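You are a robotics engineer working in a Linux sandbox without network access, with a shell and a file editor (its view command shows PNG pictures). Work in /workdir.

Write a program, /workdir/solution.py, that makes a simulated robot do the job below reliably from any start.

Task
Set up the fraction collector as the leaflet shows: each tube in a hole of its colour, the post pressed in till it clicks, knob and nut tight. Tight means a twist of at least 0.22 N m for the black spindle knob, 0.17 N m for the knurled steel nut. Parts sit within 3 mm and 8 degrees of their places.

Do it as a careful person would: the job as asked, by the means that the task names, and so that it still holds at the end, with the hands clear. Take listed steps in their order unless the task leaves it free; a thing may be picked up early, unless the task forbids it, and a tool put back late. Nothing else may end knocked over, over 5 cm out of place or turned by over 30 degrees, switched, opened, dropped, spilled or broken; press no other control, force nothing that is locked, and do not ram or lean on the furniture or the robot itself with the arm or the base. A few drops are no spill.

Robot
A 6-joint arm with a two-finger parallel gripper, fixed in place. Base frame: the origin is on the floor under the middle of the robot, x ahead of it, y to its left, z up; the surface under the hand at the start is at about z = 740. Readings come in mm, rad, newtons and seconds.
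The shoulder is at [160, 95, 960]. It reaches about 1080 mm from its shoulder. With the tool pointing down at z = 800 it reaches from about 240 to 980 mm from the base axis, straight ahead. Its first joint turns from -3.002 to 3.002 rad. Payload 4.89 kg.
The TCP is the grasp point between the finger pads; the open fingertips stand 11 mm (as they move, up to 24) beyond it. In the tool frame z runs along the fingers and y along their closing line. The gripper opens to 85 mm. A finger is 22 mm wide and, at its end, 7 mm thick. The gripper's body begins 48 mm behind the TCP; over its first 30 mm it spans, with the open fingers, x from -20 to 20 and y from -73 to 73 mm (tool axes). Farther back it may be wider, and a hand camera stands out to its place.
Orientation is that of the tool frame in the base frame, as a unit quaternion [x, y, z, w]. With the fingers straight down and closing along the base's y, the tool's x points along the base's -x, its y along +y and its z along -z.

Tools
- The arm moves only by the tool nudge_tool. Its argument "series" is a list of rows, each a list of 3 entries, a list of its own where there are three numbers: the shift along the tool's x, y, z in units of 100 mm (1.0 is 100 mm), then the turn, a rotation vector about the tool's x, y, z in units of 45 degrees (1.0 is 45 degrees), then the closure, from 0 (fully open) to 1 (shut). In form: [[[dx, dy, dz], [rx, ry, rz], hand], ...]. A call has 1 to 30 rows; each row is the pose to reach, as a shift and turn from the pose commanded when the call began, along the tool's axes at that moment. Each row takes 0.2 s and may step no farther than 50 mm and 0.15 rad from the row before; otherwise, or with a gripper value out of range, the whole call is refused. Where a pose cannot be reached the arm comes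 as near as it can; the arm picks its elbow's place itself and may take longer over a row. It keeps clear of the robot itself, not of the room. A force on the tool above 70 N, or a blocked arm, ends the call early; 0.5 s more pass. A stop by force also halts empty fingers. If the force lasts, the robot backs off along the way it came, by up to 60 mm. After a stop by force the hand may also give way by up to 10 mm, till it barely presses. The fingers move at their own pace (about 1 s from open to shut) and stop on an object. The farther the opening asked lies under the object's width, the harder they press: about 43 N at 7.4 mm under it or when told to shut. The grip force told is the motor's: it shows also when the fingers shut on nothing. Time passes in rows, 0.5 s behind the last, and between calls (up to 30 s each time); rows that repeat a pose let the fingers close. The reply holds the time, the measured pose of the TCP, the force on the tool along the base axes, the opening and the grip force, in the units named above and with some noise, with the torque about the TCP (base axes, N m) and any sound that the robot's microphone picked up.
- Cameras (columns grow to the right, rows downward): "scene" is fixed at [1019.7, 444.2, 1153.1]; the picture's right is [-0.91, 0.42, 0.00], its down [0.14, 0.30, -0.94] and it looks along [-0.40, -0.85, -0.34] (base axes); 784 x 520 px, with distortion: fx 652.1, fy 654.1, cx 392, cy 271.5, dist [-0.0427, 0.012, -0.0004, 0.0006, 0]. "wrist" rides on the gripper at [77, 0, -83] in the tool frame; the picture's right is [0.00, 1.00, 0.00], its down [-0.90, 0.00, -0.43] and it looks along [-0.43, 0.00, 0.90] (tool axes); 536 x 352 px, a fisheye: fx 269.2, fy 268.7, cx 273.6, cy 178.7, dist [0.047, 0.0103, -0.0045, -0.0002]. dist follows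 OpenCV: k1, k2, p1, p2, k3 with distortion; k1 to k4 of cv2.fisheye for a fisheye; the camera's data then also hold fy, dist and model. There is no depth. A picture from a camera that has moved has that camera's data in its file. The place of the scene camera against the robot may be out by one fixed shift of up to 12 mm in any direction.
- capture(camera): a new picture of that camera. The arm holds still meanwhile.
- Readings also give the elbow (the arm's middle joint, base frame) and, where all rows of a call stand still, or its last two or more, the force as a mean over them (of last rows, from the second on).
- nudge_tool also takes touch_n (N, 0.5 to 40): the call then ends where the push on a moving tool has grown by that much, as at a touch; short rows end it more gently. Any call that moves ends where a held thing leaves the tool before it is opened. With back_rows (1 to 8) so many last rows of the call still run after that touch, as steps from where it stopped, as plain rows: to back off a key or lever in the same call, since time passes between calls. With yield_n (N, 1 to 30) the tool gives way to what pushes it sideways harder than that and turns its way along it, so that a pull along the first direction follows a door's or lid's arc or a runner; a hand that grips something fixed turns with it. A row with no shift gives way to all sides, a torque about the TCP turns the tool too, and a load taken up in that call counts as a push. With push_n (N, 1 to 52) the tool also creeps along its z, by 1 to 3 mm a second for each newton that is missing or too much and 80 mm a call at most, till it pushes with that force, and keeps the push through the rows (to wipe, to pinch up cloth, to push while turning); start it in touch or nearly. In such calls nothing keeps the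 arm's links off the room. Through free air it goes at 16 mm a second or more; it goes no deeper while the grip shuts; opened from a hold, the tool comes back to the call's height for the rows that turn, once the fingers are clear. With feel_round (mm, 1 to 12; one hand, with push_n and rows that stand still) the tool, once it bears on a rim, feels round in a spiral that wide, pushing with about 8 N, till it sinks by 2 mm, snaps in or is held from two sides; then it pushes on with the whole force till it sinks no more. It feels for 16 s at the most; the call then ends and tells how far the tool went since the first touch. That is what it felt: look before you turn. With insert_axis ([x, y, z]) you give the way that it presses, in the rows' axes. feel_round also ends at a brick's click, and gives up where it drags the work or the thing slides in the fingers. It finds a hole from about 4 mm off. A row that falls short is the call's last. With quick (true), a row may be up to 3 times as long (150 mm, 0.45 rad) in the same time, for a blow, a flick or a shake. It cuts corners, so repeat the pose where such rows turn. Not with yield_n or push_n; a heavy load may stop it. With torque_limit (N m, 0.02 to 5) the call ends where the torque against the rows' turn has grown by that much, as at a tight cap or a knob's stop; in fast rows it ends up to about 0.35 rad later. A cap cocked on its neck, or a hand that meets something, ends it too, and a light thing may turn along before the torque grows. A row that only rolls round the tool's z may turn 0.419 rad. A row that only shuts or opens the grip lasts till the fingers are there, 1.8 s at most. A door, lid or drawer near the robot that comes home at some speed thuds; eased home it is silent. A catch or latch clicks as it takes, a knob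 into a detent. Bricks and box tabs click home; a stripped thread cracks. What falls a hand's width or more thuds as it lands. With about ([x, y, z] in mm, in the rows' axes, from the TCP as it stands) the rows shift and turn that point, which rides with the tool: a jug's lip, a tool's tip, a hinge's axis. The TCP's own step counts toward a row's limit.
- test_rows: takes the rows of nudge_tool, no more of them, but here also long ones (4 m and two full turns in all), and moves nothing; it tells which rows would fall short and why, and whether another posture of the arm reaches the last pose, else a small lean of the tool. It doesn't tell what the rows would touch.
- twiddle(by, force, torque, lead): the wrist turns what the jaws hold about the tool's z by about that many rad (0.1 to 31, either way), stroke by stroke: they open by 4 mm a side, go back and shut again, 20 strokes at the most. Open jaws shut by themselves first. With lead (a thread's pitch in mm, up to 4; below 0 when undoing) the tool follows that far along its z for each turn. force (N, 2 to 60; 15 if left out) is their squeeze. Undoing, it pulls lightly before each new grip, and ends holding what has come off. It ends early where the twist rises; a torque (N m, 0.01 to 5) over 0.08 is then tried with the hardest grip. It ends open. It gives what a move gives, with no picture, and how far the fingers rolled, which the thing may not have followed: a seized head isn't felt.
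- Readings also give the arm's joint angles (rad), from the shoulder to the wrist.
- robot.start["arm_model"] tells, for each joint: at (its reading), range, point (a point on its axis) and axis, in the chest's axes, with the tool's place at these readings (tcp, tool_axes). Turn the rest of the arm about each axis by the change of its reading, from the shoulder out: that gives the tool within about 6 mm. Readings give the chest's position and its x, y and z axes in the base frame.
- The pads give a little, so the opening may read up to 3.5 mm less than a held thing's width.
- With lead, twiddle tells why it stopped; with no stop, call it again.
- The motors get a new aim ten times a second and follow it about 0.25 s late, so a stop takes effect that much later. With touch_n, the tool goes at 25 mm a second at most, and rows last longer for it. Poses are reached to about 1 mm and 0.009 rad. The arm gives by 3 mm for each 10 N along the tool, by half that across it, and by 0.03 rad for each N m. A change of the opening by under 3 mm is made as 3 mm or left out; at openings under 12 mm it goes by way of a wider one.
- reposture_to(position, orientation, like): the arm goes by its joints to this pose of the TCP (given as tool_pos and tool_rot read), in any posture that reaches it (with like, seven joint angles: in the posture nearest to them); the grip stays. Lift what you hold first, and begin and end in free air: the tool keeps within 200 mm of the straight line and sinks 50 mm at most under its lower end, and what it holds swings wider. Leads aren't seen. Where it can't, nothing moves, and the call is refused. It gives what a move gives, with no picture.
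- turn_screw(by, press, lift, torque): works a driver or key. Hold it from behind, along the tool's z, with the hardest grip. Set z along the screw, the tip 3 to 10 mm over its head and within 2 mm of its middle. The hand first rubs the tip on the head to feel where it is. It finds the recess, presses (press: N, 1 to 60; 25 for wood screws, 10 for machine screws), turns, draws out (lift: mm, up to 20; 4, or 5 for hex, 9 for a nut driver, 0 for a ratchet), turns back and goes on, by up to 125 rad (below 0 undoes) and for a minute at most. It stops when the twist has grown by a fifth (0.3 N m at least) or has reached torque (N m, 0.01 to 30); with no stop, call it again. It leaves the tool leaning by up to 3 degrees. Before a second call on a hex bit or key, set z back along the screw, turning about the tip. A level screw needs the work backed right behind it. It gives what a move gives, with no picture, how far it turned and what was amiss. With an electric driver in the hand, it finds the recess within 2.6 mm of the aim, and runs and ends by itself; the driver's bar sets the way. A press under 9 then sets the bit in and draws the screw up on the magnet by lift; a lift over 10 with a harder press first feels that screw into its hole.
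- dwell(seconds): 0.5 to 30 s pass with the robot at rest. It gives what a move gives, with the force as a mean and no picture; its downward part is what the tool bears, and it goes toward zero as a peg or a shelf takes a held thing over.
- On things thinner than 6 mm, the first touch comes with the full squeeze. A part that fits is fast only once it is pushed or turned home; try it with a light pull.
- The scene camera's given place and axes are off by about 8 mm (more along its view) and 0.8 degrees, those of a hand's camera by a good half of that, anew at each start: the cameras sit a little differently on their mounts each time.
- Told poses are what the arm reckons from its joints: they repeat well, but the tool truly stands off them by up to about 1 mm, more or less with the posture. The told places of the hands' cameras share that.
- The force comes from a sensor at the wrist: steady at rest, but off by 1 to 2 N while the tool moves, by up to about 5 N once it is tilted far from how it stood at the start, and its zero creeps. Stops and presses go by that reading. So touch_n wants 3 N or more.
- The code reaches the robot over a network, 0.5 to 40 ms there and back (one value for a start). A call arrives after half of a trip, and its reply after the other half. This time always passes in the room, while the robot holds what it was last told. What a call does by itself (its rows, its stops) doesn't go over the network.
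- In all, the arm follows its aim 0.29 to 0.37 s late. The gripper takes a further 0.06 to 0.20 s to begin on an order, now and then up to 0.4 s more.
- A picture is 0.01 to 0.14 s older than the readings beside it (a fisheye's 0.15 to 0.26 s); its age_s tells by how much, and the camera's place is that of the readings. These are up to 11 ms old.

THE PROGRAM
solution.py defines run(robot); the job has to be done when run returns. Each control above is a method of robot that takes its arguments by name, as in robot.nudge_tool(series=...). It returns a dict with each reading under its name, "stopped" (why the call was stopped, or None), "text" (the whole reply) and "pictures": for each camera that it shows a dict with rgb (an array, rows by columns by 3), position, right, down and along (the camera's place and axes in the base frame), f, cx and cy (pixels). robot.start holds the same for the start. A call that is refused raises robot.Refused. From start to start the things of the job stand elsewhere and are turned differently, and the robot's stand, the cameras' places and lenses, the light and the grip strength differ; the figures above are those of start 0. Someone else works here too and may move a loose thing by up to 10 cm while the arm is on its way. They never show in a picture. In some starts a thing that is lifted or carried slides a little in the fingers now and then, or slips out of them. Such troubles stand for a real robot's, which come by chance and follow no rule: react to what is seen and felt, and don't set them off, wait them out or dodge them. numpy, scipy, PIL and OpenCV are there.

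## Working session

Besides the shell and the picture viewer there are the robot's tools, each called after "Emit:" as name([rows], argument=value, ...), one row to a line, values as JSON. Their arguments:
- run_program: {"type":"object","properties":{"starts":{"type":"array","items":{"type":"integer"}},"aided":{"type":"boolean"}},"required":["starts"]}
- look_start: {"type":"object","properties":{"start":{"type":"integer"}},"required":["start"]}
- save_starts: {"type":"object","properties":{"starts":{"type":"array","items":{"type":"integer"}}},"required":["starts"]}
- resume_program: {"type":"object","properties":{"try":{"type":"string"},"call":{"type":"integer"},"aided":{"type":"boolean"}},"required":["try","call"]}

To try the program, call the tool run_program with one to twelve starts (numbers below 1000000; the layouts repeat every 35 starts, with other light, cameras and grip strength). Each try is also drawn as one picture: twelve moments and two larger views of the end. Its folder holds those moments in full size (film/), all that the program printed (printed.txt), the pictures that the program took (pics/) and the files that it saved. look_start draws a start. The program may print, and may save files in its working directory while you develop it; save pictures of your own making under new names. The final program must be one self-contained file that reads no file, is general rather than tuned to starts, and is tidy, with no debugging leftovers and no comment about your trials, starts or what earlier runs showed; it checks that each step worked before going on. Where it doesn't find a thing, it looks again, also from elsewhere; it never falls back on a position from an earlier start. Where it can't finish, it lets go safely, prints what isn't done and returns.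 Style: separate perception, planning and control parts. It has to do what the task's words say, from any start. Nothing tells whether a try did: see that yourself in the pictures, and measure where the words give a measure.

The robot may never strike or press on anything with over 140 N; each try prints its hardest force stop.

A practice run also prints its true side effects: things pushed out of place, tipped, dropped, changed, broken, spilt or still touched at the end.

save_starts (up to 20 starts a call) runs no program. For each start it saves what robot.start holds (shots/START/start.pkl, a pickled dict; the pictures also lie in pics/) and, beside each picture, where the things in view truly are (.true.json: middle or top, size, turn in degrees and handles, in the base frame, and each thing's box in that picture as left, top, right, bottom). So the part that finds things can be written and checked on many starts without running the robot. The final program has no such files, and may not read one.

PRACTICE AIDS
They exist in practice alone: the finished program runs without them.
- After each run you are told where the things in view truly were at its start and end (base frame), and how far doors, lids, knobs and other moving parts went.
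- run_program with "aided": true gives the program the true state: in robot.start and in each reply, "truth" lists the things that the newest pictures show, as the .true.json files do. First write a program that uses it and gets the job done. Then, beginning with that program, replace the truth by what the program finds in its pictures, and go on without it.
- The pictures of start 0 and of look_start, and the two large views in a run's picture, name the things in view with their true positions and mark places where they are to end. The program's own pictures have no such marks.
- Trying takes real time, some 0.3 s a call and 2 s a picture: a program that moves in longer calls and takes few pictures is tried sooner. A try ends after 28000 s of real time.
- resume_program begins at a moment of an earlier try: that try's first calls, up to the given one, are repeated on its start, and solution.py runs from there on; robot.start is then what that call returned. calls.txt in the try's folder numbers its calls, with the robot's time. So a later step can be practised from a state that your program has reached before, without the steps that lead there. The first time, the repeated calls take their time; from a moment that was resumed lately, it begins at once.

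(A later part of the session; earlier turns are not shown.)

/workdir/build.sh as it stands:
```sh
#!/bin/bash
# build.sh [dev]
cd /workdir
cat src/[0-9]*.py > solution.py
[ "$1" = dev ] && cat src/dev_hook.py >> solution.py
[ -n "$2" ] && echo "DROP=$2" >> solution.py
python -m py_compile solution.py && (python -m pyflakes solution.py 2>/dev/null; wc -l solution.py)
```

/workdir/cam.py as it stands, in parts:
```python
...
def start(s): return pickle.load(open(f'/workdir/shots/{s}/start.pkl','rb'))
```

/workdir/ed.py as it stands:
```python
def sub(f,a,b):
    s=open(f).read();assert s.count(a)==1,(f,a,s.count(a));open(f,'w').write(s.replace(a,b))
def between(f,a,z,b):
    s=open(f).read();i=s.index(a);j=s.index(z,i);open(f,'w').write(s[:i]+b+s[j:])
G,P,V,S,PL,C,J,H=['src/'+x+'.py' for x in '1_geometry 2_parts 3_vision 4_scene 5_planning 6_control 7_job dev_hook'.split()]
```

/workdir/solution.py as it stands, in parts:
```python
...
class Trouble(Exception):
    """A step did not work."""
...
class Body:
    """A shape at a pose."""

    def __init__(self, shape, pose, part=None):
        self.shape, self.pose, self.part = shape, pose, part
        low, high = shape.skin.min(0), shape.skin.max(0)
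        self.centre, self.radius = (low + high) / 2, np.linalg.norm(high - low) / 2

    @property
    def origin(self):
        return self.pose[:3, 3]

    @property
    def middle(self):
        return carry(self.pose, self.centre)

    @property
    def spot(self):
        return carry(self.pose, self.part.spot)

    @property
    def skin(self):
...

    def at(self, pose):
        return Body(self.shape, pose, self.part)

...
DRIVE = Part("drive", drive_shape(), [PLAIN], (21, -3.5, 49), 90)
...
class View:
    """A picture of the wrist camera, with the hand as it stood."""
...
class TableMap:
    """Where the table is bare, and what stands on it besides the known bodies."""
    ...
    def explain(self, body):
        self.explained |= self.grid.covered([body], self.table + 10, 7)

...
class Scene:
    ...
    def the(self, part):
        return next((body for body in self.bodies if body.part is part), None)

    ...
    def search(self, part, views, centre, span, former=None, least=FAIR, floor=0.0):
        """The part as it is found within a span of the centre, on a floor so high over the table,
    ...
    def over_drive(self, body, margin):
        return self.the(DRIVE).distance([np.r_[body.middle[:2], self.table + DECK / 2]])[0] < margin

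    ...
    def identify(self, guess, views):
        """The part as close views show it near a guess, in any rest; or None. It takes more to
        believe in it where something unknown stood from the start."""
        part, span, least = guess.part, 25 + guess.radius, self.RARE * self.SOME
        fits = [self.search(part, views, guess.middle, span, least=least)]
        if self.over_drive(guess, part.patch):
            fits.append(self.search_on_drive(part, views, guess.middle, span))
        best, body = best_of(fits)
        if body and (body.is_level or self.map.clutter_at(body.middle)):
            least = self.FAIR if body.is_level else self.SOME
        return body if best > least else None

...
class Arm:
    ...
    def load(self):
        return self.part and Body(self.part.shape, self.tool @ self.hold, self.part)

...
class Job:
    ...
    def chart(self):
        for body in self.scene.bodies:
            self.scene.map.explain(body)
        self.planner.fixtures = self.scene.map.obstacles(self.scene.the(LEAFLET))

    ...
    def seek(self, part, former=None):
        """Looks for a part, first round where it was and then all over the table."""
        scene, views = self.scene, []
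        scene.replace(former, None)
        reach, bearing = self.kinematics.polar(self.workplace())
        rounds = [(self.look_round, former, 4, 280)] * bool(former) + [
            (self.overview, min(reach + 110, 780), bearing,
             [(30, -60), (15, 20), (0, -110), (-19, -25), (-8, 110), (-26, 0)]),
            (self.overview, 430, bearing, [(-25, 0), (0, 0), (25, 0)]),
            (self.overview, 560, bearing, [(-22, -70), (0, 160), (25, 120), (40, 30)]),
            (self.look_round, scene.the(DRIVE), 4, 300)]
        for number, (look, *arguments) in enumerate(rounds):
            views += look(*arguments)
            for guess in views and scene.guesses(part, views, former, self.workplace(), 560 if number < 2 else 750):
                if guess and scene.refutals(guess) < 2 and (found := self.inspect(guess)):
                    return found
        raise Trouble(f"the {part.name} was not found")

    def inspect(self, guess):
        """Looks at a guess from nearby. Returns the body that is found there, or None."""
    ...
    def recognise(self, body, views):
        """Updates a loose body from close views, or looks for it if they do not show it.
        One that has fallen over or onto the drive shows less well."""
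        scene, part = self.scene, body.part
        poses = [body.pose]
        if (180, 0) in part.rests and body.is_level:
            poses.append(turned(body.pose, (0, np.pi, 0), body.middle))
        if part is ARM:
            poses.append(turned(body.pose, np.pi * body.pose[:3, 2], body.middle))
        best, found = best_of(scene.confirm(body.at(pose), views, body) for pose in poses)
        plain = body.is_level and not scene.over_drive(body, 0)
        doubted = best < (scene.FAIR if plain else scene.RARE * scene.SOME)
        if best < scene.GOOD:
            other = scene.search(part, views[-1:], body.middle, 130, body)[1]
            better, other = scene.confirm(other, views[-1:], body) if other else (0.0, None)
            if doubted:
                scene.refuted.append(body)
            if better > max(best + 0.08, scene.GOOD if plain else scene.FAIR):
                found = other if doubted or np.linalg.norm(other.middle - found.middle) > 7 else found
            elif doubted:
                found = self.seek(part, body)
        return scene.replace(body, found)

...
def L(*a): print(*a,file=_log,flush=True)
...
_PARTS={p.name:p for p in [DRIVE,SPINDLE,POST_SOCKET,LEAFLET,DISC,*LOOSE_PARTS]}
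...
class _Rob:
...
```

```bash
cd /workdir && export OMP_NUM_THREADS=1 && python - <<'EOF'
from ed import *
sub(G, """    def at(self, pose):
""", """    @property
    def rests_as_usual(self):
        return self.is_level and (self.pose[2, 2] > 0 or (180, 0) in self.part.rests)

    def at(self, pose):
""")
sub(S, "least = self.FAIR if body.is_level else self.SOME", "least = self.FAIR if body.rests_as_usual else self.SOME")
sub(J, "plain = body.is_level and not scene.over_drive(body, 0)", "plain = body.rests_as_usual and not scene.over_drive(body, 0)")
sub(J, """                    return found
        raise Trouble(f"the {part.name} was not found")
""", """                    return found
        scene.refuted = [body for body in scene.refuted if body.part is not part]
        raise Trouble(f"the {part.name} was not found")
""")
sub(J, '''"""Looks for a part, first round where it was and then all over the table."""''',
 '''"""Looks for a part, first round where it was and then all over the table. If that fails,
        the places that were ruled out get a new chance in the next search."""''')
EOF
cat > src/dev_resume.py <<'EOF'

# ---- resume
import glob as _g
def _load_view(d,n,sc):
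    p=pickle.load(open(f'{d}/v{n:03d}.pkl','rb'));q=p['picture'];q['rgb']=cv2.imdecode(q['rgb'],1)
    return View(q,p['tool'],p['w'],sc.camera),p
def _resumed(self):
    sc=self.scene;d=RES_DIR;_,p=_load_view(d,RES_VIEW,sc)
    sc.camera.mount,sc.camera.cast,sc.table=p['mount'],p['cast'],p['table']
    for nm,pose,m in p['bodies']:
        b=Body(_PARTS[nm].shape,pose,_PARTS[nm]);sc.bodies.append(b)
        if m: sc.mounted.append(b)
    sc.map=TableMap(sc.the(DRIVE).middle,[_load_view(d,k,sc)[0] for k in range(1,11)],sc.table)
    for nm,pose,m in _load_view(d,11,sc)[1]['bodies']: sc.map.explain(Body(_PARTS[nm].shape,pose,_PARTS[nm]))
    self.chart();self.left=self.left[-RES_LEFT:];self.arm.opening=self.arm.reading['grip_width']
Job.survey=_resumed
def run(robot):
    r=_Rob(robot);s0=pickle.load(open(f'/workdir/shots/{RES_LAYOUT}/start.pkl','rb'));r.start={**s0,**robot.start}
    try: Job(r).run()
    except Exception: L(traceback.format_exc());print('CRASH',traceback.format_exc()[-300:])
EOF
./build.sh dev && cat src/dev_resume.py >> solution.py && echo "RES_DIR,RES_VIEW,RES_LEFT,RES_LAYOUT='/workdir/runs/032_start356',112,1,6" >> solution.py && python -m py_compile solution.py
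```

```text
2217 solution.py
```

Emit:
resume_program(try="031_start356", call=387)

```text
start 356: the program ran to its end; ended at 1254 s after 42 calls; force stops 0; side effects: none; picture: runs/033_start356/film.png
truly, at the start (base frame, mm): collector drive middle [657.0, 70.0, 802.0], turned -90.0 degrees; silver turntable middle [603.0, 271.0, 758.0], turned -90.0 degrees; black tube disc middle [570.0, -213.0, 750.0], turned -84.0 degrees; red collection tube middle [492.0, 362.0, 775.0], turned 130.0 degrees; red collection tube middle [683.0, -231.0, 775.0], turned 20.0 degrees; green collection tube middle [445.0, 248.0, 775.0], turned 29.0 degrees; green collection tube middle [795.0, -65.0, 775.0], turned -30.0 degrees; green collection tube middle [717.0, 277.0, 775.0], turned 86.0 degrees; yellow collection tube middle [675.0, -341.0, 775.0], turned -139.0 degrees; blue collection tube middle [728.0, 431.0, 775.0], turned -161.0 degrees; blue collection tube middle [474.0, 17.0, 775.0], turned 36.0 degrees; orange drip arm middle [479.0, 118.0, 746.0], turned -6.0 degrees; purple drop counter middle [457.0, 448.0, 752.0], turned 117.0 degrees; steel drip cup middle [743.0, 496.0, 765.0], turned -26.0 degrees; black spindle knob middle [380.0, 186.0, 751.0], turned -36.0 degrees; square post middle [667.0, 439.0, 802.0], turned -95.0 degrees
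truly, at the end (base frame, mm): collector drive middle [656.0, 70.0, 802.0], turned -90.0 degrees; silver turntable middle [660.0, 90.0, 814.0], turned -107.0 degrees; black tube disc middle [660.0, 90.0, 842.0], turned -90.0 degrees; red collection tube middle [719.0, 90.0, 835.0], turned 112.0 degrees; red collection tube middle [701.0, 49.0, 835.0], turned 45.0 degrees; green collection tube middle [660.0, 149.0, 835.0], turned 10.0 degrees; green collection tube middle [620.0, 132.0, 835.0], turned 4.0 degrees; green collection tube middle [701.0, 130.0, 835.0], turned 45.0 degrees; yellow collection tube middle [602.0, 91.0, 835.0], turned -100.0 degrees; blue collection tube middle [660.0, 32.0, 835.0], turned 169.0 degrees; blue collection tube middle [620.0, 49.0, 835.0], turned 8.0 degrees; orange drip arm middle [701.0, 20.0, 890.0], turned -90.0 degrees; purple drop counter middle [702.0, 48.0, 898.0], turned 74.0 degrees; steel drip cup middle [702.0, 48.0, 915.0], turned 109.0 degrees; black spindle knob middle [660.0, 90.0, 863.0], turned -86.0 degrees; square post middle [701.0, -10.0, 848.0], turned -90.0 degrees
All is set up.
```

```bash
cd /workdir && grep -v '^  \.' runs/033_start356/log.txt | cut -c1-150
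```

```text
== STEP drip cup call 0
 grasp drip cup(740.7,494.0,-1.9 y-0.0) 740.7,494.0,56.9 h36 t0.0 o51 None slack 18.5 0.4s
 view 1 846.6,425.7,117.1 h36 t17.9
 view 2 741.0,494.3,86.7 h36 t0.1
 confirm [1, 2] 0.01 drip cup(742.5,496.9,-2.6 y-0.0) d [ 1.8  2.9 -0.8]
 search drip cup drip cup(757.5,557.8,50.1 y180.0 l180) 0.38 0s
 confirm [2] 0.50 drip cup(757.6,557.8,50.3 y180.0 l180) d [0.1 0.  0.1]
 grasp drip cup(757.6,557.8,50.3 y180.0 l180) 763.1,545.2,53.6 h-66 t-48.0 o21 1.5707963267948966 slack 11.2 0.5s
 view 3 729.4,423.3,60.9 h-41 t0.1
 view 4 763.5,546.0,90.5 h-67 t-47.9
 confirm [3, 4] 0.31 drip cup(757.6,557.3,50.7 y180.0 l180) d [ 0.  -0.5  0.4]
 search drip cup None  1s
 grasp drip cup(757.6,557.3,50.7 y180.0 l180) 763.1,544.7,54.1 h-66 t-48.0 o21 1.5707963267948966 slack 11.2 0.5s
 set_down 1.5707963267948966
 held 0.41 d [ 6.9 -1.5  2.7] a13.0
 view 5 479.3,553.6,77.4 h-9 t41.6
 grasp drip cup(479.0,552.2,23.1 y-98.9 l90) 536.5,543.1,35.2 h-9 t-48.0 o51 None slack 4.1 0.3s
 view 6 506.1,544.5,105.2 h-10 t18.0
 view 7 536.7,543.6,79.5 h-9 t-48.1
 confirm [6, 7] 0.18 drip cup(481.1,554.7,23.3 y-99.1 l90) d [2.1 2.4 0.2]
 search drip cup drip cup(477.6,554.4,1.8 y0.8 l69) 0.41 0s
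 confirm [7] 0.56 drip cup(477.6,554.4,1.5 y0.9 l69) d [ 0.  -0.  -0.4]
 grasp drip cup(477.6,554.4,1.5 y0.9 l69) 524.9,549.2,30.5 h-6 t-24.0 o51 None slack 4.8 1.1s
 view 8 605.0,444.3,73.2 h10 t0.0
 view 9 524.8,549.7,116.7 h-6 t-23.9
 confirm [8, 9] 0.60 drip cup(477.1,555.2,2.4 y-0.1 l70) d [-0.5  0.8  0.9]
 grasp drip cup(477.1,555.2,2.4 y-0.1 l70) 524.5,549.7,30.7 h-7 t-24.0 o51 None slack 4.5 0.2s
 held 0.76 d [ 0.6 -1.1 -0. ] a0.0
 view 10 758.8,50.6,280.2 h4 t17.7
 held 0.72 d [ 1.2 -1.2 -0. ] a0.1
 view 11 691.3,49.1,236.3 h5 t45.9
 confirm [11, 10] 0.75 drop counter(701.9,47.3,143.9 y-90.0) d [ 1.1 -1.3  0. ]
 insert seat 692.7,47.9,203.9 h4 t45.7
 held 0.50 d [ 1.1 -0.9 -0. ] a0.0
 view 12 692.9,47.7,203.4 h4 t45.7
 inserted True err [ 0.2  0.2 -0.4] aside 0.4
 view 13 692.6,48.3,238.0 h4 t45.7
 confirm [13] 0.69 drip cup(701.5,47.2,148.2 y-90.0) d [-0.4 -0.2 -0.2]
```

View /workdir/runs/033_start356/film.png

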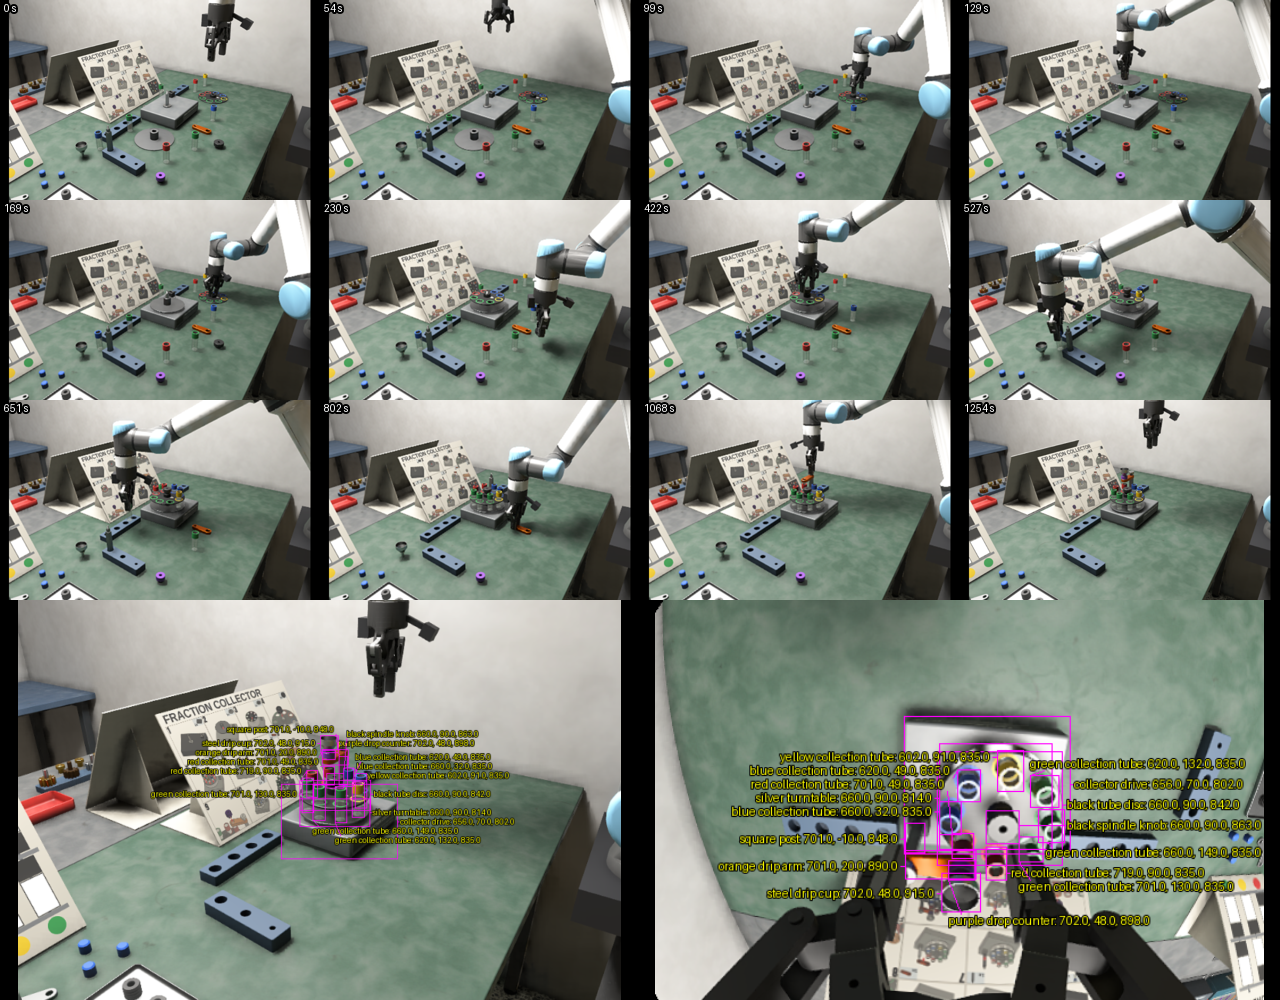

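```bash
cd /workdir && ./build.sh && awk 'length>120{print FILENAME": "FNR}' solution.py; grep -cE 'pickle|RES_|DROP|open\(' solution.py; tail -3 solution.py; cp solution.py old/solution_034.py
```

```text
2137 solution.py
0

def run(robot):
    Job(robot).run()
```

Emit:
run_program(starts=[366,367,369,371,372,374,375,377,378,380,381,383])

```text
start 366: the program ran to its end; ended at 1118 s after 394 calls; force stops 0; side effects: none; picture: runs/034_start366/film.png
truly, at the start (base frame, mm): collector drive middle [772.0, 21.0, 802.0], turned -90.0 degrees; silver turntable middle [754.0, 224.0, 758.0], turned -85.0 degrees; black tube disc middle [639.0, -254.0, 750.0], turned -177.0 degrees; red collection tube middle [944.0, 271.0, 775.0], turned 37.0 degrees; red collection tube middle [979.0, -291.0, 775.0], turned 145.0 degrees; green collection tube middle [965.0, 382.0, 775.0], turned -140.0 degrees; green collection tube middle [946.0, -41.0, 775.0], turned 161.0 degrees; green collection tube middle [900.0, 162.0, 779.0], turned -90.0 degrees; yellow collection tube middle [869.0, -357.0, 775.0], turned 77.0 degrees; blue collection tube middle [893.0, 391.0, 775.0], turned -34.0 degrees; blue collection tube middle [895.0, -135.0, 779.0], turned -92.0 degrees; orange drip arm middle [678.0, -126.0, 746.0], turned -16.0 degrees; purple drop counter middle [718.0, 436.0, 752.0], turned -52.0 degrees; steel drip cup middle [606.0, 80.0, 765.0], turned -164.0 degrees; black spindle knob middle [620.0, 247.0, 751.0], turned 43.0 degrees; square post middle [818.0, 354.0, 802.0], turned -92.0 degrees
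truly, at the end (base frame, mm): collector drive middle [773.0, 21.0, 802.0], turned -90.0 degrees; silver turntable middle [776.0, 42.0, 814.0], turned -100.0 degrees; black tube disc middle [776.0, 41.0, 842.0], turned -90.0 degrees; red collection tube middle [817.0, 0.0, 835.0], turned 20.0 degrees; red collection tube middle [834.0, 42.0, 835.0], turned 76.0 degrees; green collection tube middle [734.0, 82.0, 835.0], turned -141.0 degrees; green collection tube middle [776.0, 99.0, 835.0], turned 171.0 degrees; green collection tube middle [817.0, 82.0, 835.0], turned -125.0 degrees; yellow collection tube middle [719.0, 41.0, 835.0], turned 105.0 degrees; blue collection tube middle [776.0, -17.0, 835.0], turned -60.0 degrees; blue collection tube middle [734.0, 0.0, 835.0], turned -111.0 degrees; orange drip arm middle [817.0, -28.0, 890.0], turned -90.0 degrees; purple drop counter middle [817.0, 0.0, 898.0], turned -83.0 degrees; steel drip cup middle [818.0, 0.0, 915.0], turned -172.0 degrees; black spindle knob middle [776.0, 41.0, 863.0], turned -7.0 degrees; square post middle [817.0, -59.0, 848.0], turned -90.0 degrees
All is set up.

start 367: the program ran to its end; ended at 1154 s after 411 calls; force stops 0; side effects: none; picture: runs/034_start367/film.png
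truly, at the start (base frame, mm): collector drive middle [585.0, -414.0, 802.0], turned -135.0 degrees; silver turntable middle [700.0, -224.0, 758.0], turned -127.0 degrees; black tube disc middle [362.0, -535.0, 750.0], turned -83.0 degrees; red collection tube middle [771.0, -421.0, 775.0], turned -22.0 degrees; red collection tube middle [711.0, -476.0, 775.0], turned -94.0 degrees; green collection tube middle [699.0, -41.0, 775.0], turned 83.0 degrees; green collection tube middle [649.0, -538.0, 775.0], turned 21.0 degrees; green collection tube middle [515.0, -124.0, 775.0], turned -140.0 degrees; yellow collection tube middle [511.0, -728.0, 775.0], turned -57.0 degrees; blue collection tube middle [553.0, -243.0, 775.0], turned 4.0 degrees; blue collection tube middle [420.0, -754.0, 775.0], turned 139.0 degrees; orange drip arm middle [428.0, -217.0, 746.0], turned -129.0 degrees; purple drop counter middle [875.0, -91.0, 752.0], turned -17.0 degrees; steel drip cup middle [547.0, -32.0, 765.0], turned -51.0 degrees; black spindle knob middle [420.0, -355.0, 751.0], turned -165.0 degrees; square post middle [871.0, -175.0, 802.0], turned -131.0 degrees
truly, at the end (base frame, mm): collector drive middle [585.0, -414.0, 802.0], turned -135.0 degrees; silver turntable middle [601.0, -403.0, 814.0], turned -142.0 degrees; black tube disc middle [601.0, -403.0, 842.0], turned -135.0 degrees; red collection tube middle [642.0, -444.0, 835.0], turned -8.0 degrees; red collection tube middle [600.0, -461.0, 835.0], turned -91.0 degrees; green collection tube middle [601.0, -344.0, 835.0], turned 69.0 degrees; green collection tube middle [659.0, -403.0, 835.0], turned 1.0 degrees; green collection tube middle [642.0, -362.0, 835.0], turned -158.0 degrees;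 yellow collection tube middle [561.0, -361.0, 835.0], turned -34.0 degrees; blue collection tube middle [543.0, -403.0, 835.0], turned -40.0 degrees; blue collection tube middle [559.0, -443.0, 835.0], turned 161.0 degrees; orange drip arm middle [581.0, -481.0, 890.0], turned -135.0 degrees; purple drop counter middle [601.0, -461.0, 898.0], turned -84.0 degrees; steel drip cup middle [601.0, -461.0, 915.0], turned -87.0 degrees; black spindle knob middle [601.0, -403.0, 863.0], turned -176.0 degrees; square post middle [560.0, -502.0, 848.0], turned -135.0 degrees
All is set up.

start 369: the program ran to its end; ended at 1226 s after 419 calls; force stops 0; side effects: none; picture: runs/034_start369/film.png
truly, at the start (base frame, mm): collector drive middle [486.0, 584.0, 802.0], turned -45.0 degrees; silver turntable middle [304.0, 707.0, 758.0], turned -45.0 degrees; black tube disc middle [601.0, 268.0, 750.0], turned -44.0 degrees; red collection tube middle [224.0, 481.0, 775.0], turned 83.0 degrees; red collection tube middle [593.0, 436.0, 775.0], turned -106.0 degrees; green collection tube middle [344.0, 956.0, 775.0], turned 74.0 degrees; green collection tube middle [862.0, 499.0, 775.0], turned 72.0 degrees; green collection tube middle [252.0, 600.0, 775.0], turned 33.0 degrees; yellow collection tube middle [713.0, 352.0, 775.0], turned 96.0 degrees; blue collection tube middle [176.0, 908.0, 775.0], turned 129.0 degrees; blue collection tube middle [280.0, 381.0, 775.0], turned -156.0 degrees; orange drip arm middle [394.0, 432.0, 746.0], turned -49.0 degrees; purple drop counter middle [149.0, 623.0, 752.0], turned -65.0 degrees; steel drip cup middle [123.0, 863.0, 765.0], turned -57.0 degrees; black spindle knob middle [334.0,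 415.0, 751.0], turned -50.0 degrees; square post middle [234.0, 799.0, 802.0], turned -50.0 degrees
truly, at the end (base frame, mm): collector drive middle [485.0, 584.0, 802.0], turned -45.0 degrees; silver turntable middle [474.0, 601.0, 814.0], turned -60.0 degrees; black tube disc middle [474.0, 601.0, 842.0], turned -45.0 degrees; red collection tube middle [515.0, 642.0, 835.0], turned 82.0 degrees; red collection tube middle [532.0, 601.0, 835.0], turned -94.0 degrees; green collection tube middle [433.0, 642.0, 835.0], turned 45.0 degrees; green collection tube middle [416.0, 601.0, 835.0], turned 115.0 degrees; green collection tube middle [473.0, 659.0, 835.0], turned -28.0 degrees; yellow collection tube middle [433.0, 560.0, 835.0], turned 124.0 degrees; blue collection tube middle [515.0, 560.0, 835.0], turned 97.0 degrees; blue collection tube middle [474.0, 542.0, 835.0], turned 167.0 degrees; orange drip arm middle [552.0, 581.0, 890.0], turned -45.0 degrees; purple drop counter middle [531.0, 601.0, 898.0], turned -94.0 degrees; steel drip cup middle [531.0, 601.0, 915.0], turned -90.0 degrees; black spindle knob middle [474.0, 601.0, 863.0], turned -81.0 degrees; square post middle [573.0, 559.0, 848.0], turned -45.0 degrees
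All is set up.

start 371: the program ran to its end; ended at 1105 s after 388 calls; force stops 0; side effects: none; picture: runs/034_start371/film.png
truly, at the start (base frame, mm): collector drive middle [707.0, 70.0, 802.0], turned -90.0 degrees; silver turntable middle [586.0, 291.0, 758.0], turned 7.0 degrees; black tube disc middle [561.0, -229.0, 750.0], turned 33.0 degrees; red collection tube middle [499.0, 417.0, 775.0], turned 64.0 degrees; red collection tube middle [895.0, -187.0, 775.0], turned -112.0 degrees; green collection tube middle [830.0, 494.0, 775.0], turned -147.0 degrees; green collection tube middle [833.0, 145.0, 775.0], turned 99.0 degrees; green collection tube middle [729.0, 270.0, 775.0], turned 31.0 degrees; yellow collection tube middle [877.0, -327.0, 775.0], turned 46.0 degrees; blue collection tube middle [628.0, 542.0, 775.0], turned 152.0 degrees; blue collection tube middle [722.0, -110.0, 775.0], turned 91.0 degrees; orange drip arm middle [521.0, 27.0, 746.0], turned 95.0 degrees; purple drop counter middle [869.0, 311.0, 752.0], turned 16.0 degrees; steel drip cup middle [438.0, -8.0, 765.0], turned 158.0 degrees; black spindle knob middle [723.0, 343.0, 751.0], turned 173.0 degrees; square post middle [703.0, 415.0, 802.0], turned -90.0 degrees
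truly, at the end (base frame, mm): collector drive middle [706.0, 70.0, 802.0], turned -90.0 degrees; silver turntable middle [710.0, 90.0, 814.0], turned -14.0 degrees; black tube disc middle [710.0, 90.0, 842.0], turned -90.0 degrees; red collection tube middle [768.0, 90.0, 835.0], turned 42.0 degrees; red collection tube middle [752.0, 49.0, 835.0], turned -109.0 degrees; green collection tube middle [669.0, 130.0, 835.0], turned -152.0 degrees; green collection tube middle [751.0, 131.0, 835.0], turned 54.0 degrees; green collection tube middle [710.0, 147.0, 835.0], turned 23.0 degrees; yellow collection tube middle [652.0, 89.0, 835.0], turned 77.0 degrees; blue collection tube middle [711.0, 32.0, 835.0], turned 104.0 degrees; blue collection tube middle [670.0, 48.0, 835.0], turned 76.0 degrees; orange drip arm middle [751.0, 20.0, 890.0], turned -90.0 degrees; purple drop counter middle [751.0, 48.0, 898.0], turned 28.0 degrees; steel drip cup middle [751.0, 49.0, 915.0], turned 169.0 degrees; black spindle knob middle [710.0, 90.0, 863.0], turned 80.0 degrees; square post middle [751.0, -10.0, 848.0], turned -90.0 degrees
All is set up.

start 372: the program ran to its end; ended at 1136 s after 388 calls; force stops 0; side effects: none; picture: runs/034_start372/film.png
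truly, at the start (base frame, mm): collector drive middle [657.0, 20.0, 802.0], turned -90.0 degrees; silver turntable middle [606.0, 228.0, 758.0], turned -91.0 degrees; black tube disc middle [601.0, -215.0, 750.0], turned -102.0 degrees; red collection tube middle [784.0, 91.0, 775.0], turned 116.0 degrees; red collection tube middle [416.0, -88.0, 775.0], turned -140.0 degrees; green collection tube middle [803.0, 286.0, 775.0], turned -12.0 degrees; green collection tube middle [490.0, -26.0, 775.0], turned -80.0 degrees; green collection tube middle [821.0, 334.0, 775.0], turned -39.0 degrees; yellow collection tube middle [535.0, -30.0, 775.0], turned 170.0 degrees; blue collection tube middle [873.0, 370.0, 775.0], turned 18.0 degrees; blue collection tube middle [787.0, 44.0, 775.0], turned 21.0 degrees; orange drip arm middle [433.0, 43.0, 746.0], turned 137.0 degrees; purple drop counter middle [473.0, 213.0, 752.0], turned 21.0 degrees; steel drip cup middle [568.0, 493.0, 765.0], turned 146.0 degrees; black spindle knob middle [415.0, 250.0, 751.0], turned 158.0 degrees; square post middle [675.0, 359.0, 802.0], turned -100.0 degrees
truly, at the end (base frame, mm): collector drive middle [656.0, 20.0, 802.0], turned -90.0 degrees; silver turntable middle [660.0, 40.0, 814.0], turned -109.0 degrees; black tube disc middle [660.0, 40.0, 842.0], turned -90.0 degrees; red collection tube middle [701.0, -2.0, 835.0], turned 108.0 degrees; red collection tube middle [718.0, 40.0, 835.0], turned -92.0 degrees; green collection tube middle [700.0, 81.0, 835.0], turned -56.0 degrees; green collection tube middle [659.0, 98.0, 835.0], turned -67.0 degrees; green collection tube middle [619.0, 81.0, 835.0], turned -38.0 degrees; yellow collection tube middle [602.0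, 40.0, 835.0], turned 179.0 degrees; blue collection tube middle [660.0, -19.0, 835.0], turned -8.0 degrees; blue collection tube middle [619.0, -1.0, 835.0], turned 31.0 degrees; orange drip arm middle [701.0, -30.0, 890.0], turned -90.0 degrees; purple drop counter middle [702.0, -1.0, 898.0], turned -7.0 degrees; steel drip cup middle [702.0, -1.0, 915.0], turned 87.0 degrees; black spindle knob middle [660.0, 40.0, 863.0], turned 99.0 degrees; square post middle [701.0, -60.0, 848.0], turned -90.0 degrees
All is set up.

start 374: the program ran to its end; ended at 1106 s after 396 calls; force stops 0; side effects: none; picture: runs/034_start374/film.png
truly, at the start (base frame, mm): collector drive middle [707.0, 20.0, 802.0], turned -90.0 degrees; silver turntable middle [457.0, 206.0, 758.0], turned 74.0 degrees; black tube disc middle [609.0, -276.0, 750.0], turned 29.0 degrees; red collection tube middle [715.0, 209.0, 775.0], turned -139.0 degrees; red collection tube middle [746.0, -368.0, 775.0], turned -128.0 degrees; green collection tube middle [735.0, 271.0, 775.0], turned 165.0 degrees; green collection tube middle [839.0, -389.0, 775.0], turned 41.0 degrees; green collection tube middle [476.0, 353.0, 775.0], turned 141.0 degrees; yellow collection tube middle [847.0, -65.0, 775.0], turned 40.0 degrees; blue collection tube middle [848.0, 215.0, 775.0], turned 68.0 degrees; blue collection tube middle [861.0, -295.0, 775.0], turned 24.0 degrees; orange drip arm middle [536.0, -65.0, 746.0], turned -77.0 degrees; purple drop counter middle [664.0, 162.0, 752.0], turned -24.0 degrees; steel drip cup middle [704.0, 486.0, 765.0], turned 58.0 degrees; black spindle knob middle [444.0, -51.0, 751.0], turned 39.0 degrees; square post middle [743.0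, 382.0, 802.0], turned -88.0 degrees
truly, at the end (base frame, mm): collector drive middle [707.0, 20.0, 802.0], turned -90.0 degrees; silver turntable middle [710.0, 40.0, 814.0], turned 50.0 degrees; black tube disc middle [710.0, 40.0, 842.0], turned -90.0 degrees; red collection tube middle [752.0, -1.0, 835.0], turned -157.0 degrees; red collection tube middle [768.0, 41.0, 835.0], turned -67.0 degrees; green collection tube middle [751.0, 81.0, 835.0], turned 119.0 degrees; green collection tube middle [669.0, 82.0, 835.0], turned 90.0 degrees; green collection tube middle [711.0, 98.0, 835.0], turned 110.0 degrees; yellow collection tube middle [652.0, 41.0, 835.0], turned 49.0 degrees; blue collection tube middle [670.0, 0.0, 835.0], turned 22.0 degrees; blue collection tube middle [711.0, -17.0, 835.0], turned 43.0 degrees; orange drip arm middle [751.0, -30.0, 890.0], turned -90.0 degrees; purple drop counter middle [751.0, -2.0, 898.0], turned 68.0 degrees; steel drip cup middle [751.0, -2.0, 915.0], turned 20.0 degrees; black spindle knob middle [710.0, 40.0, 863.0], turned 22.0 degrees; square post middle [751.0, -60.0, 848.0], turned -90.0 degrees
All is set up.

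start 375: the program ran to its end; ended at 1207 s after 429 calls; force stops 0; side effects: none; picture: runs/034_start375/film.png
truly, at the start (base frame, mm): collector drive middle [549.0, -521.0, 802.0], turned -135.0 degrees; silver turntable middle [665.0, -344.0, 758.0], turned -128.0 degrees; black tube disc middle [216.0, -540.0, 750.0], turned -64.0 degrees; red collection tube middle [900.0, -422.0, 775.0], turned -134.0 degrees; red collection tube middle [351.0, -469.0, 775.0], turned 149.0 degrees; green collection tube middle [702.0, -552.0, 775.0], turned -39.0 degrees; green collection tube middle [364.0, -747.0, 775.0], turned -104.0 degrees; green collection tube middle [502.0, -379.0, 775.0], turned 141.0 degrees; yellow collection tube middle [482.0, -824.0, 775.0], turned 33.0 degrees; blue collection tube middle [576.0, -125.0, 775.0], turned 157.0 degrees; blue collection tube middle [446.0, -622.0, 775.0], turned -100.0 degrees; orange drip arm middle [368.0, -281.0, 746.0], turned -35.0 degrees; purple drop counter middle [828.0, -242.0, 752.0], turned -47.0 degrees; steel drip cup middle [524.0, -290.0, 765.0], turned -105.0 degrees; black spindle knob middle [447.0, -432.0, 751.0], turned -167.0 degrees; square post middle [796.0, -289.0, 802.0], turned -135.0 degrees
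truly, at the end (base frame, mm): collector drive middle [549.0, -521.0, 802.0], turned -135.0 degrees; silver turntable middle [566.0, -509.0, 814.0], turned -144.0 degrees; black tube disc middle [566.0, -509.0, 842.0], turned -135.0 degrees; red collection tube middle [607.0, -550.0, 835.0], turned -121.0 degrees; red collection tube middle [566.0, -567.0, 835.0], turned 158.0 degrees; green collection tube middle [624.0, -508.0, 835.0], turned -70.0 degrees; green collection tube middle [566.0, -451.0, 835.0], turned -48.0 degrees; green collection tube middle [607.0, -468.0, 835.0], turned 148.0 degrees; yellow collection tube middle [525.0, -468.0, 835.0], turned 50.0 degrees; blue collection tube middle [525.0, -551.0, 835.0], turned 120.0 degrees; blue collection tube middle [508.0, -509.0, 835.0], turned -108.0 degrees; orange drip arm middle [546.0, -587.0, 890.0], turned -136.0 degrees; purple drop counter middle [567.0, -568.0, 898.0], turned -122.0 degrees; steel drip cup middle [566.0, -567.0, 915.0], turned -123.0 degrees; black spindle knob middle [566.0, -509.0, 863.0], turned -167.0 degrees; square post middle [524.0, -609.0, 848.0], turned -136.0 degrees
All is set up.

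start 377: the program ran to its end; ended at 1206 s after 427 calls; force stops 0; side effects: none; picture: runs/034_start377/film.png
truly, at the start (base frame, mm): collector drive middle [486.0, 514.0, 802.0], turned -45.0 degrees; silver turntable middle [285.0, 621.0, 758.0], turned 38.0 degrees; black tube disc middle [558.0, 184.0, 750.0], turned 117.0 degrees; red collection tube middle [70.0, 609.0, 775.0], turned 170.0 degrees; red collection tube middle [862.0, 463.0, 775.0], turned -105.0 degrees; green collection tube middle [184.0, 854.0, 775.0], turned -40.0 degrees; green collection tube middle [795.0, 483.0, 775.0], turned 56.0 degrees; green collection tube middle [414.0, 880.0, 775.0], turned 50.0 degrees; yellow collection tube middle [678.0, 372.0, 775.0], turned -28.0 degrees; blue collection tube middle [371.0, 898.0, 775.0], turned 131.0 degrees; blue collection tube middle [600.0, 353.0, 775.0], turned -26.0 degrees; orange drip arm middle [408.0, 281.0, 746.0], turned -6.0 degrees; purple drop counter middle [278.0, 872.0, 752.0], turned 13.0 degrees; steel drip cup middle [88.0, 485.0, 765.0], turned -91.0 degrees; black spindle knob middle [260.0, 465.0, 751.0], turned 137.0 degrees; square post middle [241.0, 759.0, 802.0], turned -47.0 degrees
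truly, at the end (base frame, mm): collector drive middle [486.0, 514.0, 802.0], turned -45.0 degrees; silver turntable middle [474.0, 530.0, 814.0], turned 17.0 degrees; black tube disc middle [474.0, 531.0, 842.0], turned -45.0 degrees; red collection tube middle [516.0, 572.0, 835.0], turned 143.0 degrees; red collection tube middle [533.0, 530.0, 835.0], turned -87.0 degrees; green collection tube middle [417.0, 531.0, 835.0], turned -51.0 degrees; green collection tube middle [433.0, 572.0, 835.0], turned 20.0 degrees; green collection tube middle [473.0, 589.0, 835.0], turned -21.0 degrees; yellow collection tube middle [432.0, 490.0, 835.0], turned -6.0 degrees; blue collection tube middle [515.0, 489.0, 835.0], turned 152.0 degrees; blue collection tube middle [473.0, 472.0, 835.0], turned -35.0 degrees; orange drip arm middle [552.0, 510.0, 890.0], turned -45.0 degrees; purple drop counter middle [532.0, 530.0, 898.0], turned -15.0 degrees; steel drip cup middle [533.0, 530.0, 915.0], turned -129.0 degrees; black spindle knob middle [474.0, 530.0, 863.0], turned 94.0 degrees; square post middle [574.0, 488.0, 848.0], turned -45.0 degrees
Trouble: the drip arm is not seen in its place.
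All is set up.

start 378: the program ran to its end; ended at 1218 s after 450 calls; force stops 0; side effects: none; picture: runs/034_start378/film.png
truly, at the start (base frame, mm): collector drive middle [450.0, 620.0, 802.0], turned -45.0 degrees; silver turntable middle [258.0, 741.0, 758.0], turned -42.0 degrees; black tube disc middle [544.0, 299.0, 750.0], turned 36.0 degrees; red collection tube middle [268.0, 577.0, 775.0], turned -48.0 degrees; red collection tube middle [634.0, 480.0, 775.0], turned 4.0 degrees; green collection tube middle [373.0, 926.0, 775.0], turned -110.0 degrees; green collection tube middle [269.0, 482.0, 775.0], turned -102.0 degrees; green collection tube middle [519.0, 747.0, 775.0], turned 25.0 degrees; yellow collection tube middle [538.0, 698.0, 775.0], turned 53.0 degrees; blue collection tube middle [20.0, 654.0, 775.0], turned -6.0 degrees; blue collection tube middle [669.0, 437.0, 775.0], turned 68.0 degrees; orange drip arm middle [426.0, 417.0, 746.0], turned -152.0 degrees; purple drop counter middle [172.0, 573.0, 752.0], turned -40.0 degrees; steel drip cup middle [127.0, 496.0, 765.0], turned -121.0 degrees; black spindle knob middle [224.0, 542.0, 751.0], turned 143.0 degrees; square post middle [178.0, 921.0, 802.0], turned -24.0 degrees
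truly, at the end (base frame, mm): collector drive middle [450.0, 620.0, 802.0], turned -45.0 degrees; silver turntable middle [439.0, 637.0, 814.0], turned -58.0 degrees; black tube disc middle [439.0, 637.0, 842.0], turned -45.0 degrees; red collection tube middle [479.0, 678.0, 835.0], turned -45.0 degrees; red collection tube middle [496.0, 637.0, 835.0], turned 19.0 degrees; green collection tube middle [381.0, 636.0, 835.0], turned -102.0 degrees; green collection tube middle [398.0, 678.0, 835.0], turned -105.0 degrees; green collection tube middle [438.0, 694.0, 835.0], turned -17.0 degrees; yellow collection tube middle [398.0, 596.0, 835.0], turned 88.0 degrees; blue collection tube middle [479.0, 595.0, 835.0], turned -47.0 degrees; blue collection tube middle [438.0, 578.0, 835.0], turned 45.0 degrees; orange drip arm middle [517.0, 616.0, 890.0], turned -45.0 degrees; purple drop counter middle [496.0, 636.0, 898.0], turned -63.0 degrees; steel drip cup middle [496.0, 636.0, 915.0], turned -147.0 degrees; black spindle knob middle [438.0, 636.0, 863.0], turned 100.0 degrees; square post middle [538.0, 595.0, 848.0], turned -45.0 degrees
All is set up.

start 380: the program ran to its end; ended at 1325 s after 498 calls; force stops 0; side effects: none; picture: runs/034_start380/film.png
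truly, at the start (base frame, mm): collector drive middle [486.0, 514.0, 802.0], turned -45.0 degrees; silver turntable middle [308.0, 633.0, 758.0], turned 139.0 degrees; black tube disc middle [610.0, 327.0, 750.0], turned -66.0 degrees; red collection tube middle [536.0, 653.0, 775.0], turned 153.0 degrees; red collection tube middle [815.0, 333.0, 775.0], turned -36.0 degrees; green collection tube middle [458.0, 744.0, 775.0], turned 53.0 degrees; green collection tube middle [782.0, 444.0, 775.0], turned -171.0 degrees; green collection tube middle [382.0, 831.0, 775.0], turned 25.0 degrees; yellow collection tube middle [708.0, 212.0, 775.0], turned 176.0 degrees; blue collection tube middle [232.0, 459.0, 775.0], turned -89.0 degrees; blue collection tube middle [393.0, 312.0, 775.0], turned -37.0 degrees; orange drip arm middle [331.0, 370.0, 746.0], turned 170.0 degrees; purple drop counter middle [207.0, 836.0, 752.0], turned 17.0 degrees; steel drip cup middle [167.0, 448.0, 765.0], turned 143.0 degrees; black spindle knob middle [62.0, 567.0, 751.0], turned 74.0 degrees; square post middle [251.0, 767.0, 802.0], turned -45.0 degrees
truly, at the end (base frame, mm): collector drive middle [486.0, 514.0, 802.0], turned -45.0 degrees; silver turntable middle [474.0, 530.0, 814.0], turned 127.0 degrees; black tube disc middle [474.0, 530.0, 842.0], turned -45.0 degrees; red collection tube middle [531.0, 530.0, 835.0], turned 148.0 degrees; red collection tube middle [515.0, 571.0, 835.0], turned 6.0 degrees; green collection tube middle [474.0, 588.0, 835.0], turned 15.0 degrees; green collection tube middle [416.0, 531.0, 835.0], turned -125.0 degrees; green collection tube middle [433.0, 572.0, 835.0], turned 13.0 degrees; yellow collection tube middle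 [433.0, 490.0, 835.0], turned -150.0 degrees; blue collection tube middle [515.0, 490.0, 835.0], turned -112.0 degrees; blue collection tube middle [473.0, 473.0, 835.0], turned -60.0 degrees; orange drip arm middle [552.0, 510.0, 890.0], turned -45.0 degrees; purple drop counter middle [532.0, 530.0, 898.0], turned -14.0 degrees; steel drip cup middle [532.0, 531.0, 915.0], turned 115.0 degrees; black spindle knob middle [474.0, 530.0, 863.0], turned 23.0 degrees; square post middle [574.0, 488.0, 848.0], turned -45.0 degrees
Trouble: the knob sat askew in the fingers.
Trouble: the knob slipped out of the fingers.
All is set up.

start 381: the program ran to its end; ended at 1134 s after 404 calls; force stops 0; side effects: none; picture: runs/034_start381/film.png
truly, at the start (base frame, mm): collector drive middle [704.0, -235.0, 802.0], turned -178.0 degrees; silver turntable middle [528.0, -19.0, 758.0], turned -179.0 degrees; black tube disc middle [529.0, -529.0, 750.0], turned -161.0 degrees; red collection tube middle [975.0, 29.0, 775.0], turned 62.0 degrees; red collection tube middle [750.0, -476.0, 779.0], turned -90.0 degrees; green collection tube middle [673.0, -70.0, 775.0], turned -74.0 degrees; green collection tube middle [692.0, -641.0, 775.0], turned 103.0 degrees; green collection tube middle [861.0, 98.0, 775.0], turned -115.0 degrees; yellow collection tube middle [633.0, -391.0, 775.0], turned -77.0 degrees; blue collection tube middle [617.0, 93.0, 775.0], turned 161.0 degrees; blue collection tube middle [870.0, -491.0, 775.0], turned -143.0 degrees; orange drip arm middle [450.0, -199.0, 746.0], turned -72.0 degrees; purple drop counter middle [528.0, -141.0, 752.0], turned 97.0 degrees; steel drip cup middle [622.0, 155.0, 765.0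], turned 48.0 degrees; black spindle knob middle [547.0, -239.0, 751.0], turned 116.0 degrees; square post middle [535.0, 101.0, 802.0], turned -108.0 degrees
truly, at the end (base frame, mm): collector drive middle [704.0, -235.0, 802.0], turned -178.0 degrees; silver turntable middle [724.0, -238.0, 814.0], turned 167.0 degrees; black tube disc middle [724.0, -238.0, 842.0], turned -178.0 degrees; red collection tube middle [726.0, -296.0, 835.0], turned -57.0 degrees; red collection tube middle [685.0, -281.0, 835.0], turned -79.0 degrees; green collection tube middle [766.0, -278.0, 835.0], turned -89.0 degrees; green collection tube middle [764.0, -196.0, 835.0], turned 108.0 degrees; green collection tube middle [782.0, -236.0, 835.0], turned -95.0 degrees; yellow collection tube middle [722.0, -181.0, 835.0], turned -57.0 degrees; blue collection tube middle [681.0, -198.0, 835.0], turned 134.0 degrees; blue collection tube middle [667.0, -240.0, 835.0], turned -118.0 degrees; orange drip arm middle [656.0, -282.0, 890.0], turned -179.0 degrees; purple drop counter middle [684.0, -281.0, 898.0], turned 79.0 degrees; steel drip cup middle [684.0, -281.0, 915.0], turned 9.0 degrees; black spindle knob middle [724.0, -238.0, 863.0], turned 79.0 degrees; square post middle [625.0, -282.0, 848.0], turned -88.0 degrees
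All is set up.

start 383: the program ran to its end; ended at 1122 s after 395 calls; force stops 0; side effects: none; picture: runs/034_start383/film.png
truly, at the start (base frame, mm): collector drive middle [707.0, 120.0, 802.0], turned -90.0 degrees; silver turntable middle [668.0, 333.0, 758.0], turned -91.0 degrees; black tube disc middle [655.0, -100.0, 750.0], turned -115.0 degrees; red collection tube middle [463.0, 430.0, 775.0], turned 153.0 degrees; red collection tube middle [837.0, 59.0, 775.0], turned 62.0 degrees; green collection tube middle [518.0, 300.0, 775.0], turned -138.0 degrees; green collection tube middle [855.0, -254.0, 775.0], turned 61.0 degrees; green collection tube middle [547.0, 71.0, 775.0], turned -117.0 degrees; yellow collection tube middle [848.0, -58.0, 775.0], turned -11.0 degrees; blue collection tube middle [917.0, 467.0, 775.0], turned 157.0 degrees; blue collection tube middle [566.0, 119.0, 775.0], turned -31.0 degrees; orange drip arm middle [509.0, -83.0, 746.0], turned -72.0 degrees; purple drop counter middle [546.0, 468.0, 752.0], turned 140.0 degrees; steel drip cup middle [708.0, 604.0, 765.0], turned 97.0 degrees; black spindle knob middle [539.0, 208.0, 751.0], turned -97.0 degrees; square post middle [736.0, 449.0, 802.0], turned -91.0 degrees
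truly, at the end (base frame, mm): collector drive middle [706.0, 120.0, 802.0], turned -90.0 degrees; silver turntable middle [709.0, 140.0, 814.0], turned -108.0 degrees; black tube disc middle [709.0, 140.0, 842.0], turned -90.0 degrees; red collection tube middle [768.0, 141.0, 835.0], turned 133.0 degrees; red collection tube middle [750.0, 99.0, 835.0], turned 65.0 degrees; green collection tube middle [709.0, 198.0, 835.0], turned -154.0 degrees; green collection tube middle [668.0, 181.0, 835.0], turned 110.0 degrees; green collection tube middle [751.0, 181.0, 835.0], turned -155.0 degrees; yellow collection tube middle [651.0, 140.0, 835.0], turned 4.0 degrees; blue collection tube middle [709.0, 82.0, 835.0], turned -119.0 degrees; blue collection tube middle [668.0, 99.0, 835.0], turned -66.0 degrees; orange drip arm middle [751.0, 70.0, 890.0], turned -90.0 degrees; purple drop counter middle [752.0, 99.0, 898.0], turned 99.0 degrees; steel drip cup middle [752.0, 99.0, 915.0], turned 18.0 degrees; black spindle knob middle [710.0, 140.0, 863.0], turned 153.0 degrees; square post middle [751.0, 40.0, 848.0], turned -90.0 degrees
All is set up.
```

```bash
cd /workdir && cmp solution.py runs/034_start383/solution.py && echo same && python - <<'EOF'
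import cv2,numpy as np,glob,os
ims=[]
for d in sorted(glob.glob('runs/034_start*')):
    f=sorted(glob.glob(d+'/pics/*_wrist.png'))[-1]
    im=cv2.imread(f)[::-1,::-1][20:330,68:468].copy();cv2.putText(im,d[-3:],(4,300),0,.7,(0,0,255),2);ims.append(im)
cv2.imwrite('/tmp/s.png',np.vstack([np.hstack(ims[k:k+4]) for k in range(0,12,4)]))
# end truth copied from the reply: disc x,y,yaw ; red,red,green x3,yellow,blue x2 ; counter, cup, post, knob
E={366:(776,41,-90,[817,0,834,42,734,82,776,99,817,82,719,41,776,-17,734,0],[817,0,818,0,817,-59,776,41]),
367:(601,-403,-135,[642,-444,600,-461,601,-344,659,-403,642,-362,561,-361,543,-403,559,-443],[601,-461,601,-461,560,-502,601,-403]),
369:(474,601,-45,[515,642,532,601,433,642,416,601,473,659,433,560,515,560,474,542],[531,601,531,601,573,559,474,601]),
371:(710,90,-90,[768,90,752,49,669,130,751,131,710,147,652,89,711,32,670,48],[751,48,751,49,751,-10,710,90]),
372:(660,40,-90,[701,-2,718,40,700,81,659,98,619,81,602,40,660,-19,619,-1],[702,-1,702,-1,701,-60,660,40]),
374:(710,40,-90,[752,-1,768,41,751,81,669,82,711,98,652,41,670,0,711,-17],[751,-2,751,-2,751,-60,710,40]),
375:(566,-509,-135,[607,-550,566,-567,624,-508,566,-451,607,-468,525,-468,525,-551,508,-509],[567,-568,566,-567,524,-609,566,-509]),
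377:(474,531,-45,[516,572,533,530,417,531,433,572,473,589,432,490,515,489,473,472],[532,530,533,530,574,488,474,530]),
378:(439,637,-45,[479,678,496,637,381,636,398,678,438,694,398,596,479,595,438,578],[496,636,496,636,538,595,438,636]),
380:(474,530,-45,[531,530,515,571,474,588,416,531,433,572,433,490,515,490,473,473],[532,530,532,531,574,488,474,530]),
381:(724,-238,-178,[726,-296,685,-281,766,-278,764,-196,782,-236,722,-181,681,-198,667,-240],[684,-281,684,-281,625,-282,724,-238]),
383:(709,140,-90,[768,141,750,99,709,198,668,181,751,181,651,140,709,82,668,99],[752,99,752,99,751,40,710,140])}
H={'r':(45,90),'g':(135,180,225),'y':(-90,),'b':(-45,0)}
for s,(x,y,a,t,o) in E.items():
    a=np.radians(a);R=np.array([[np.cos(a),-np.sin(a)],[np.sin(a),np.cos(a)]])
    T=(np.reshape(t,(-1,2))-(x,y))@R;O=(np.reshape(o,(-1,2))-(x,y))@R
    e=[min((np.linalg.norm(p-58*np.array([np.cos(np.radians(h)),np.sin(np.radians(h))])),h) for h in H[c]) for p,c in zip(T,'rrgggybb')]
    print(s,'holes used',len({h for _,h in e}),'worst tube %.1f'%max(e)[0],'worst other %.1f'%np.linalg.norm(O-[(41,41),(41,41),(100,41),(0,0)],axis=1).max())
EOF
```

```text
same
366 holes used 8 worst tube 1.0 worst other 1.0
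367 holes used 8 worst tube 1.4 worst other 1.0
369 holes used 8 worst tube 1.0 worst other 1.0
371 holes used 8 worst tube 1.4 worst other 1.0
372 holes used 8 worst tube 1.0 worst other 1.0
374 holes used 8 worst tube 1.4 worst other 1.0
375 holes used 8 worst tube 1.0 worst other 1.4
377 holes used 8 worst tube 1.4 worst other 1.4
378 holes used 8 worst tube 1.4 worst other 1.4
380 holes used 8 worst tube 1.4 worst other 1.0
381 holes used 8 worst tube 1.0 worst other 0.7
383 holes used 8 worst tube 1.4 worst other 2.0
```

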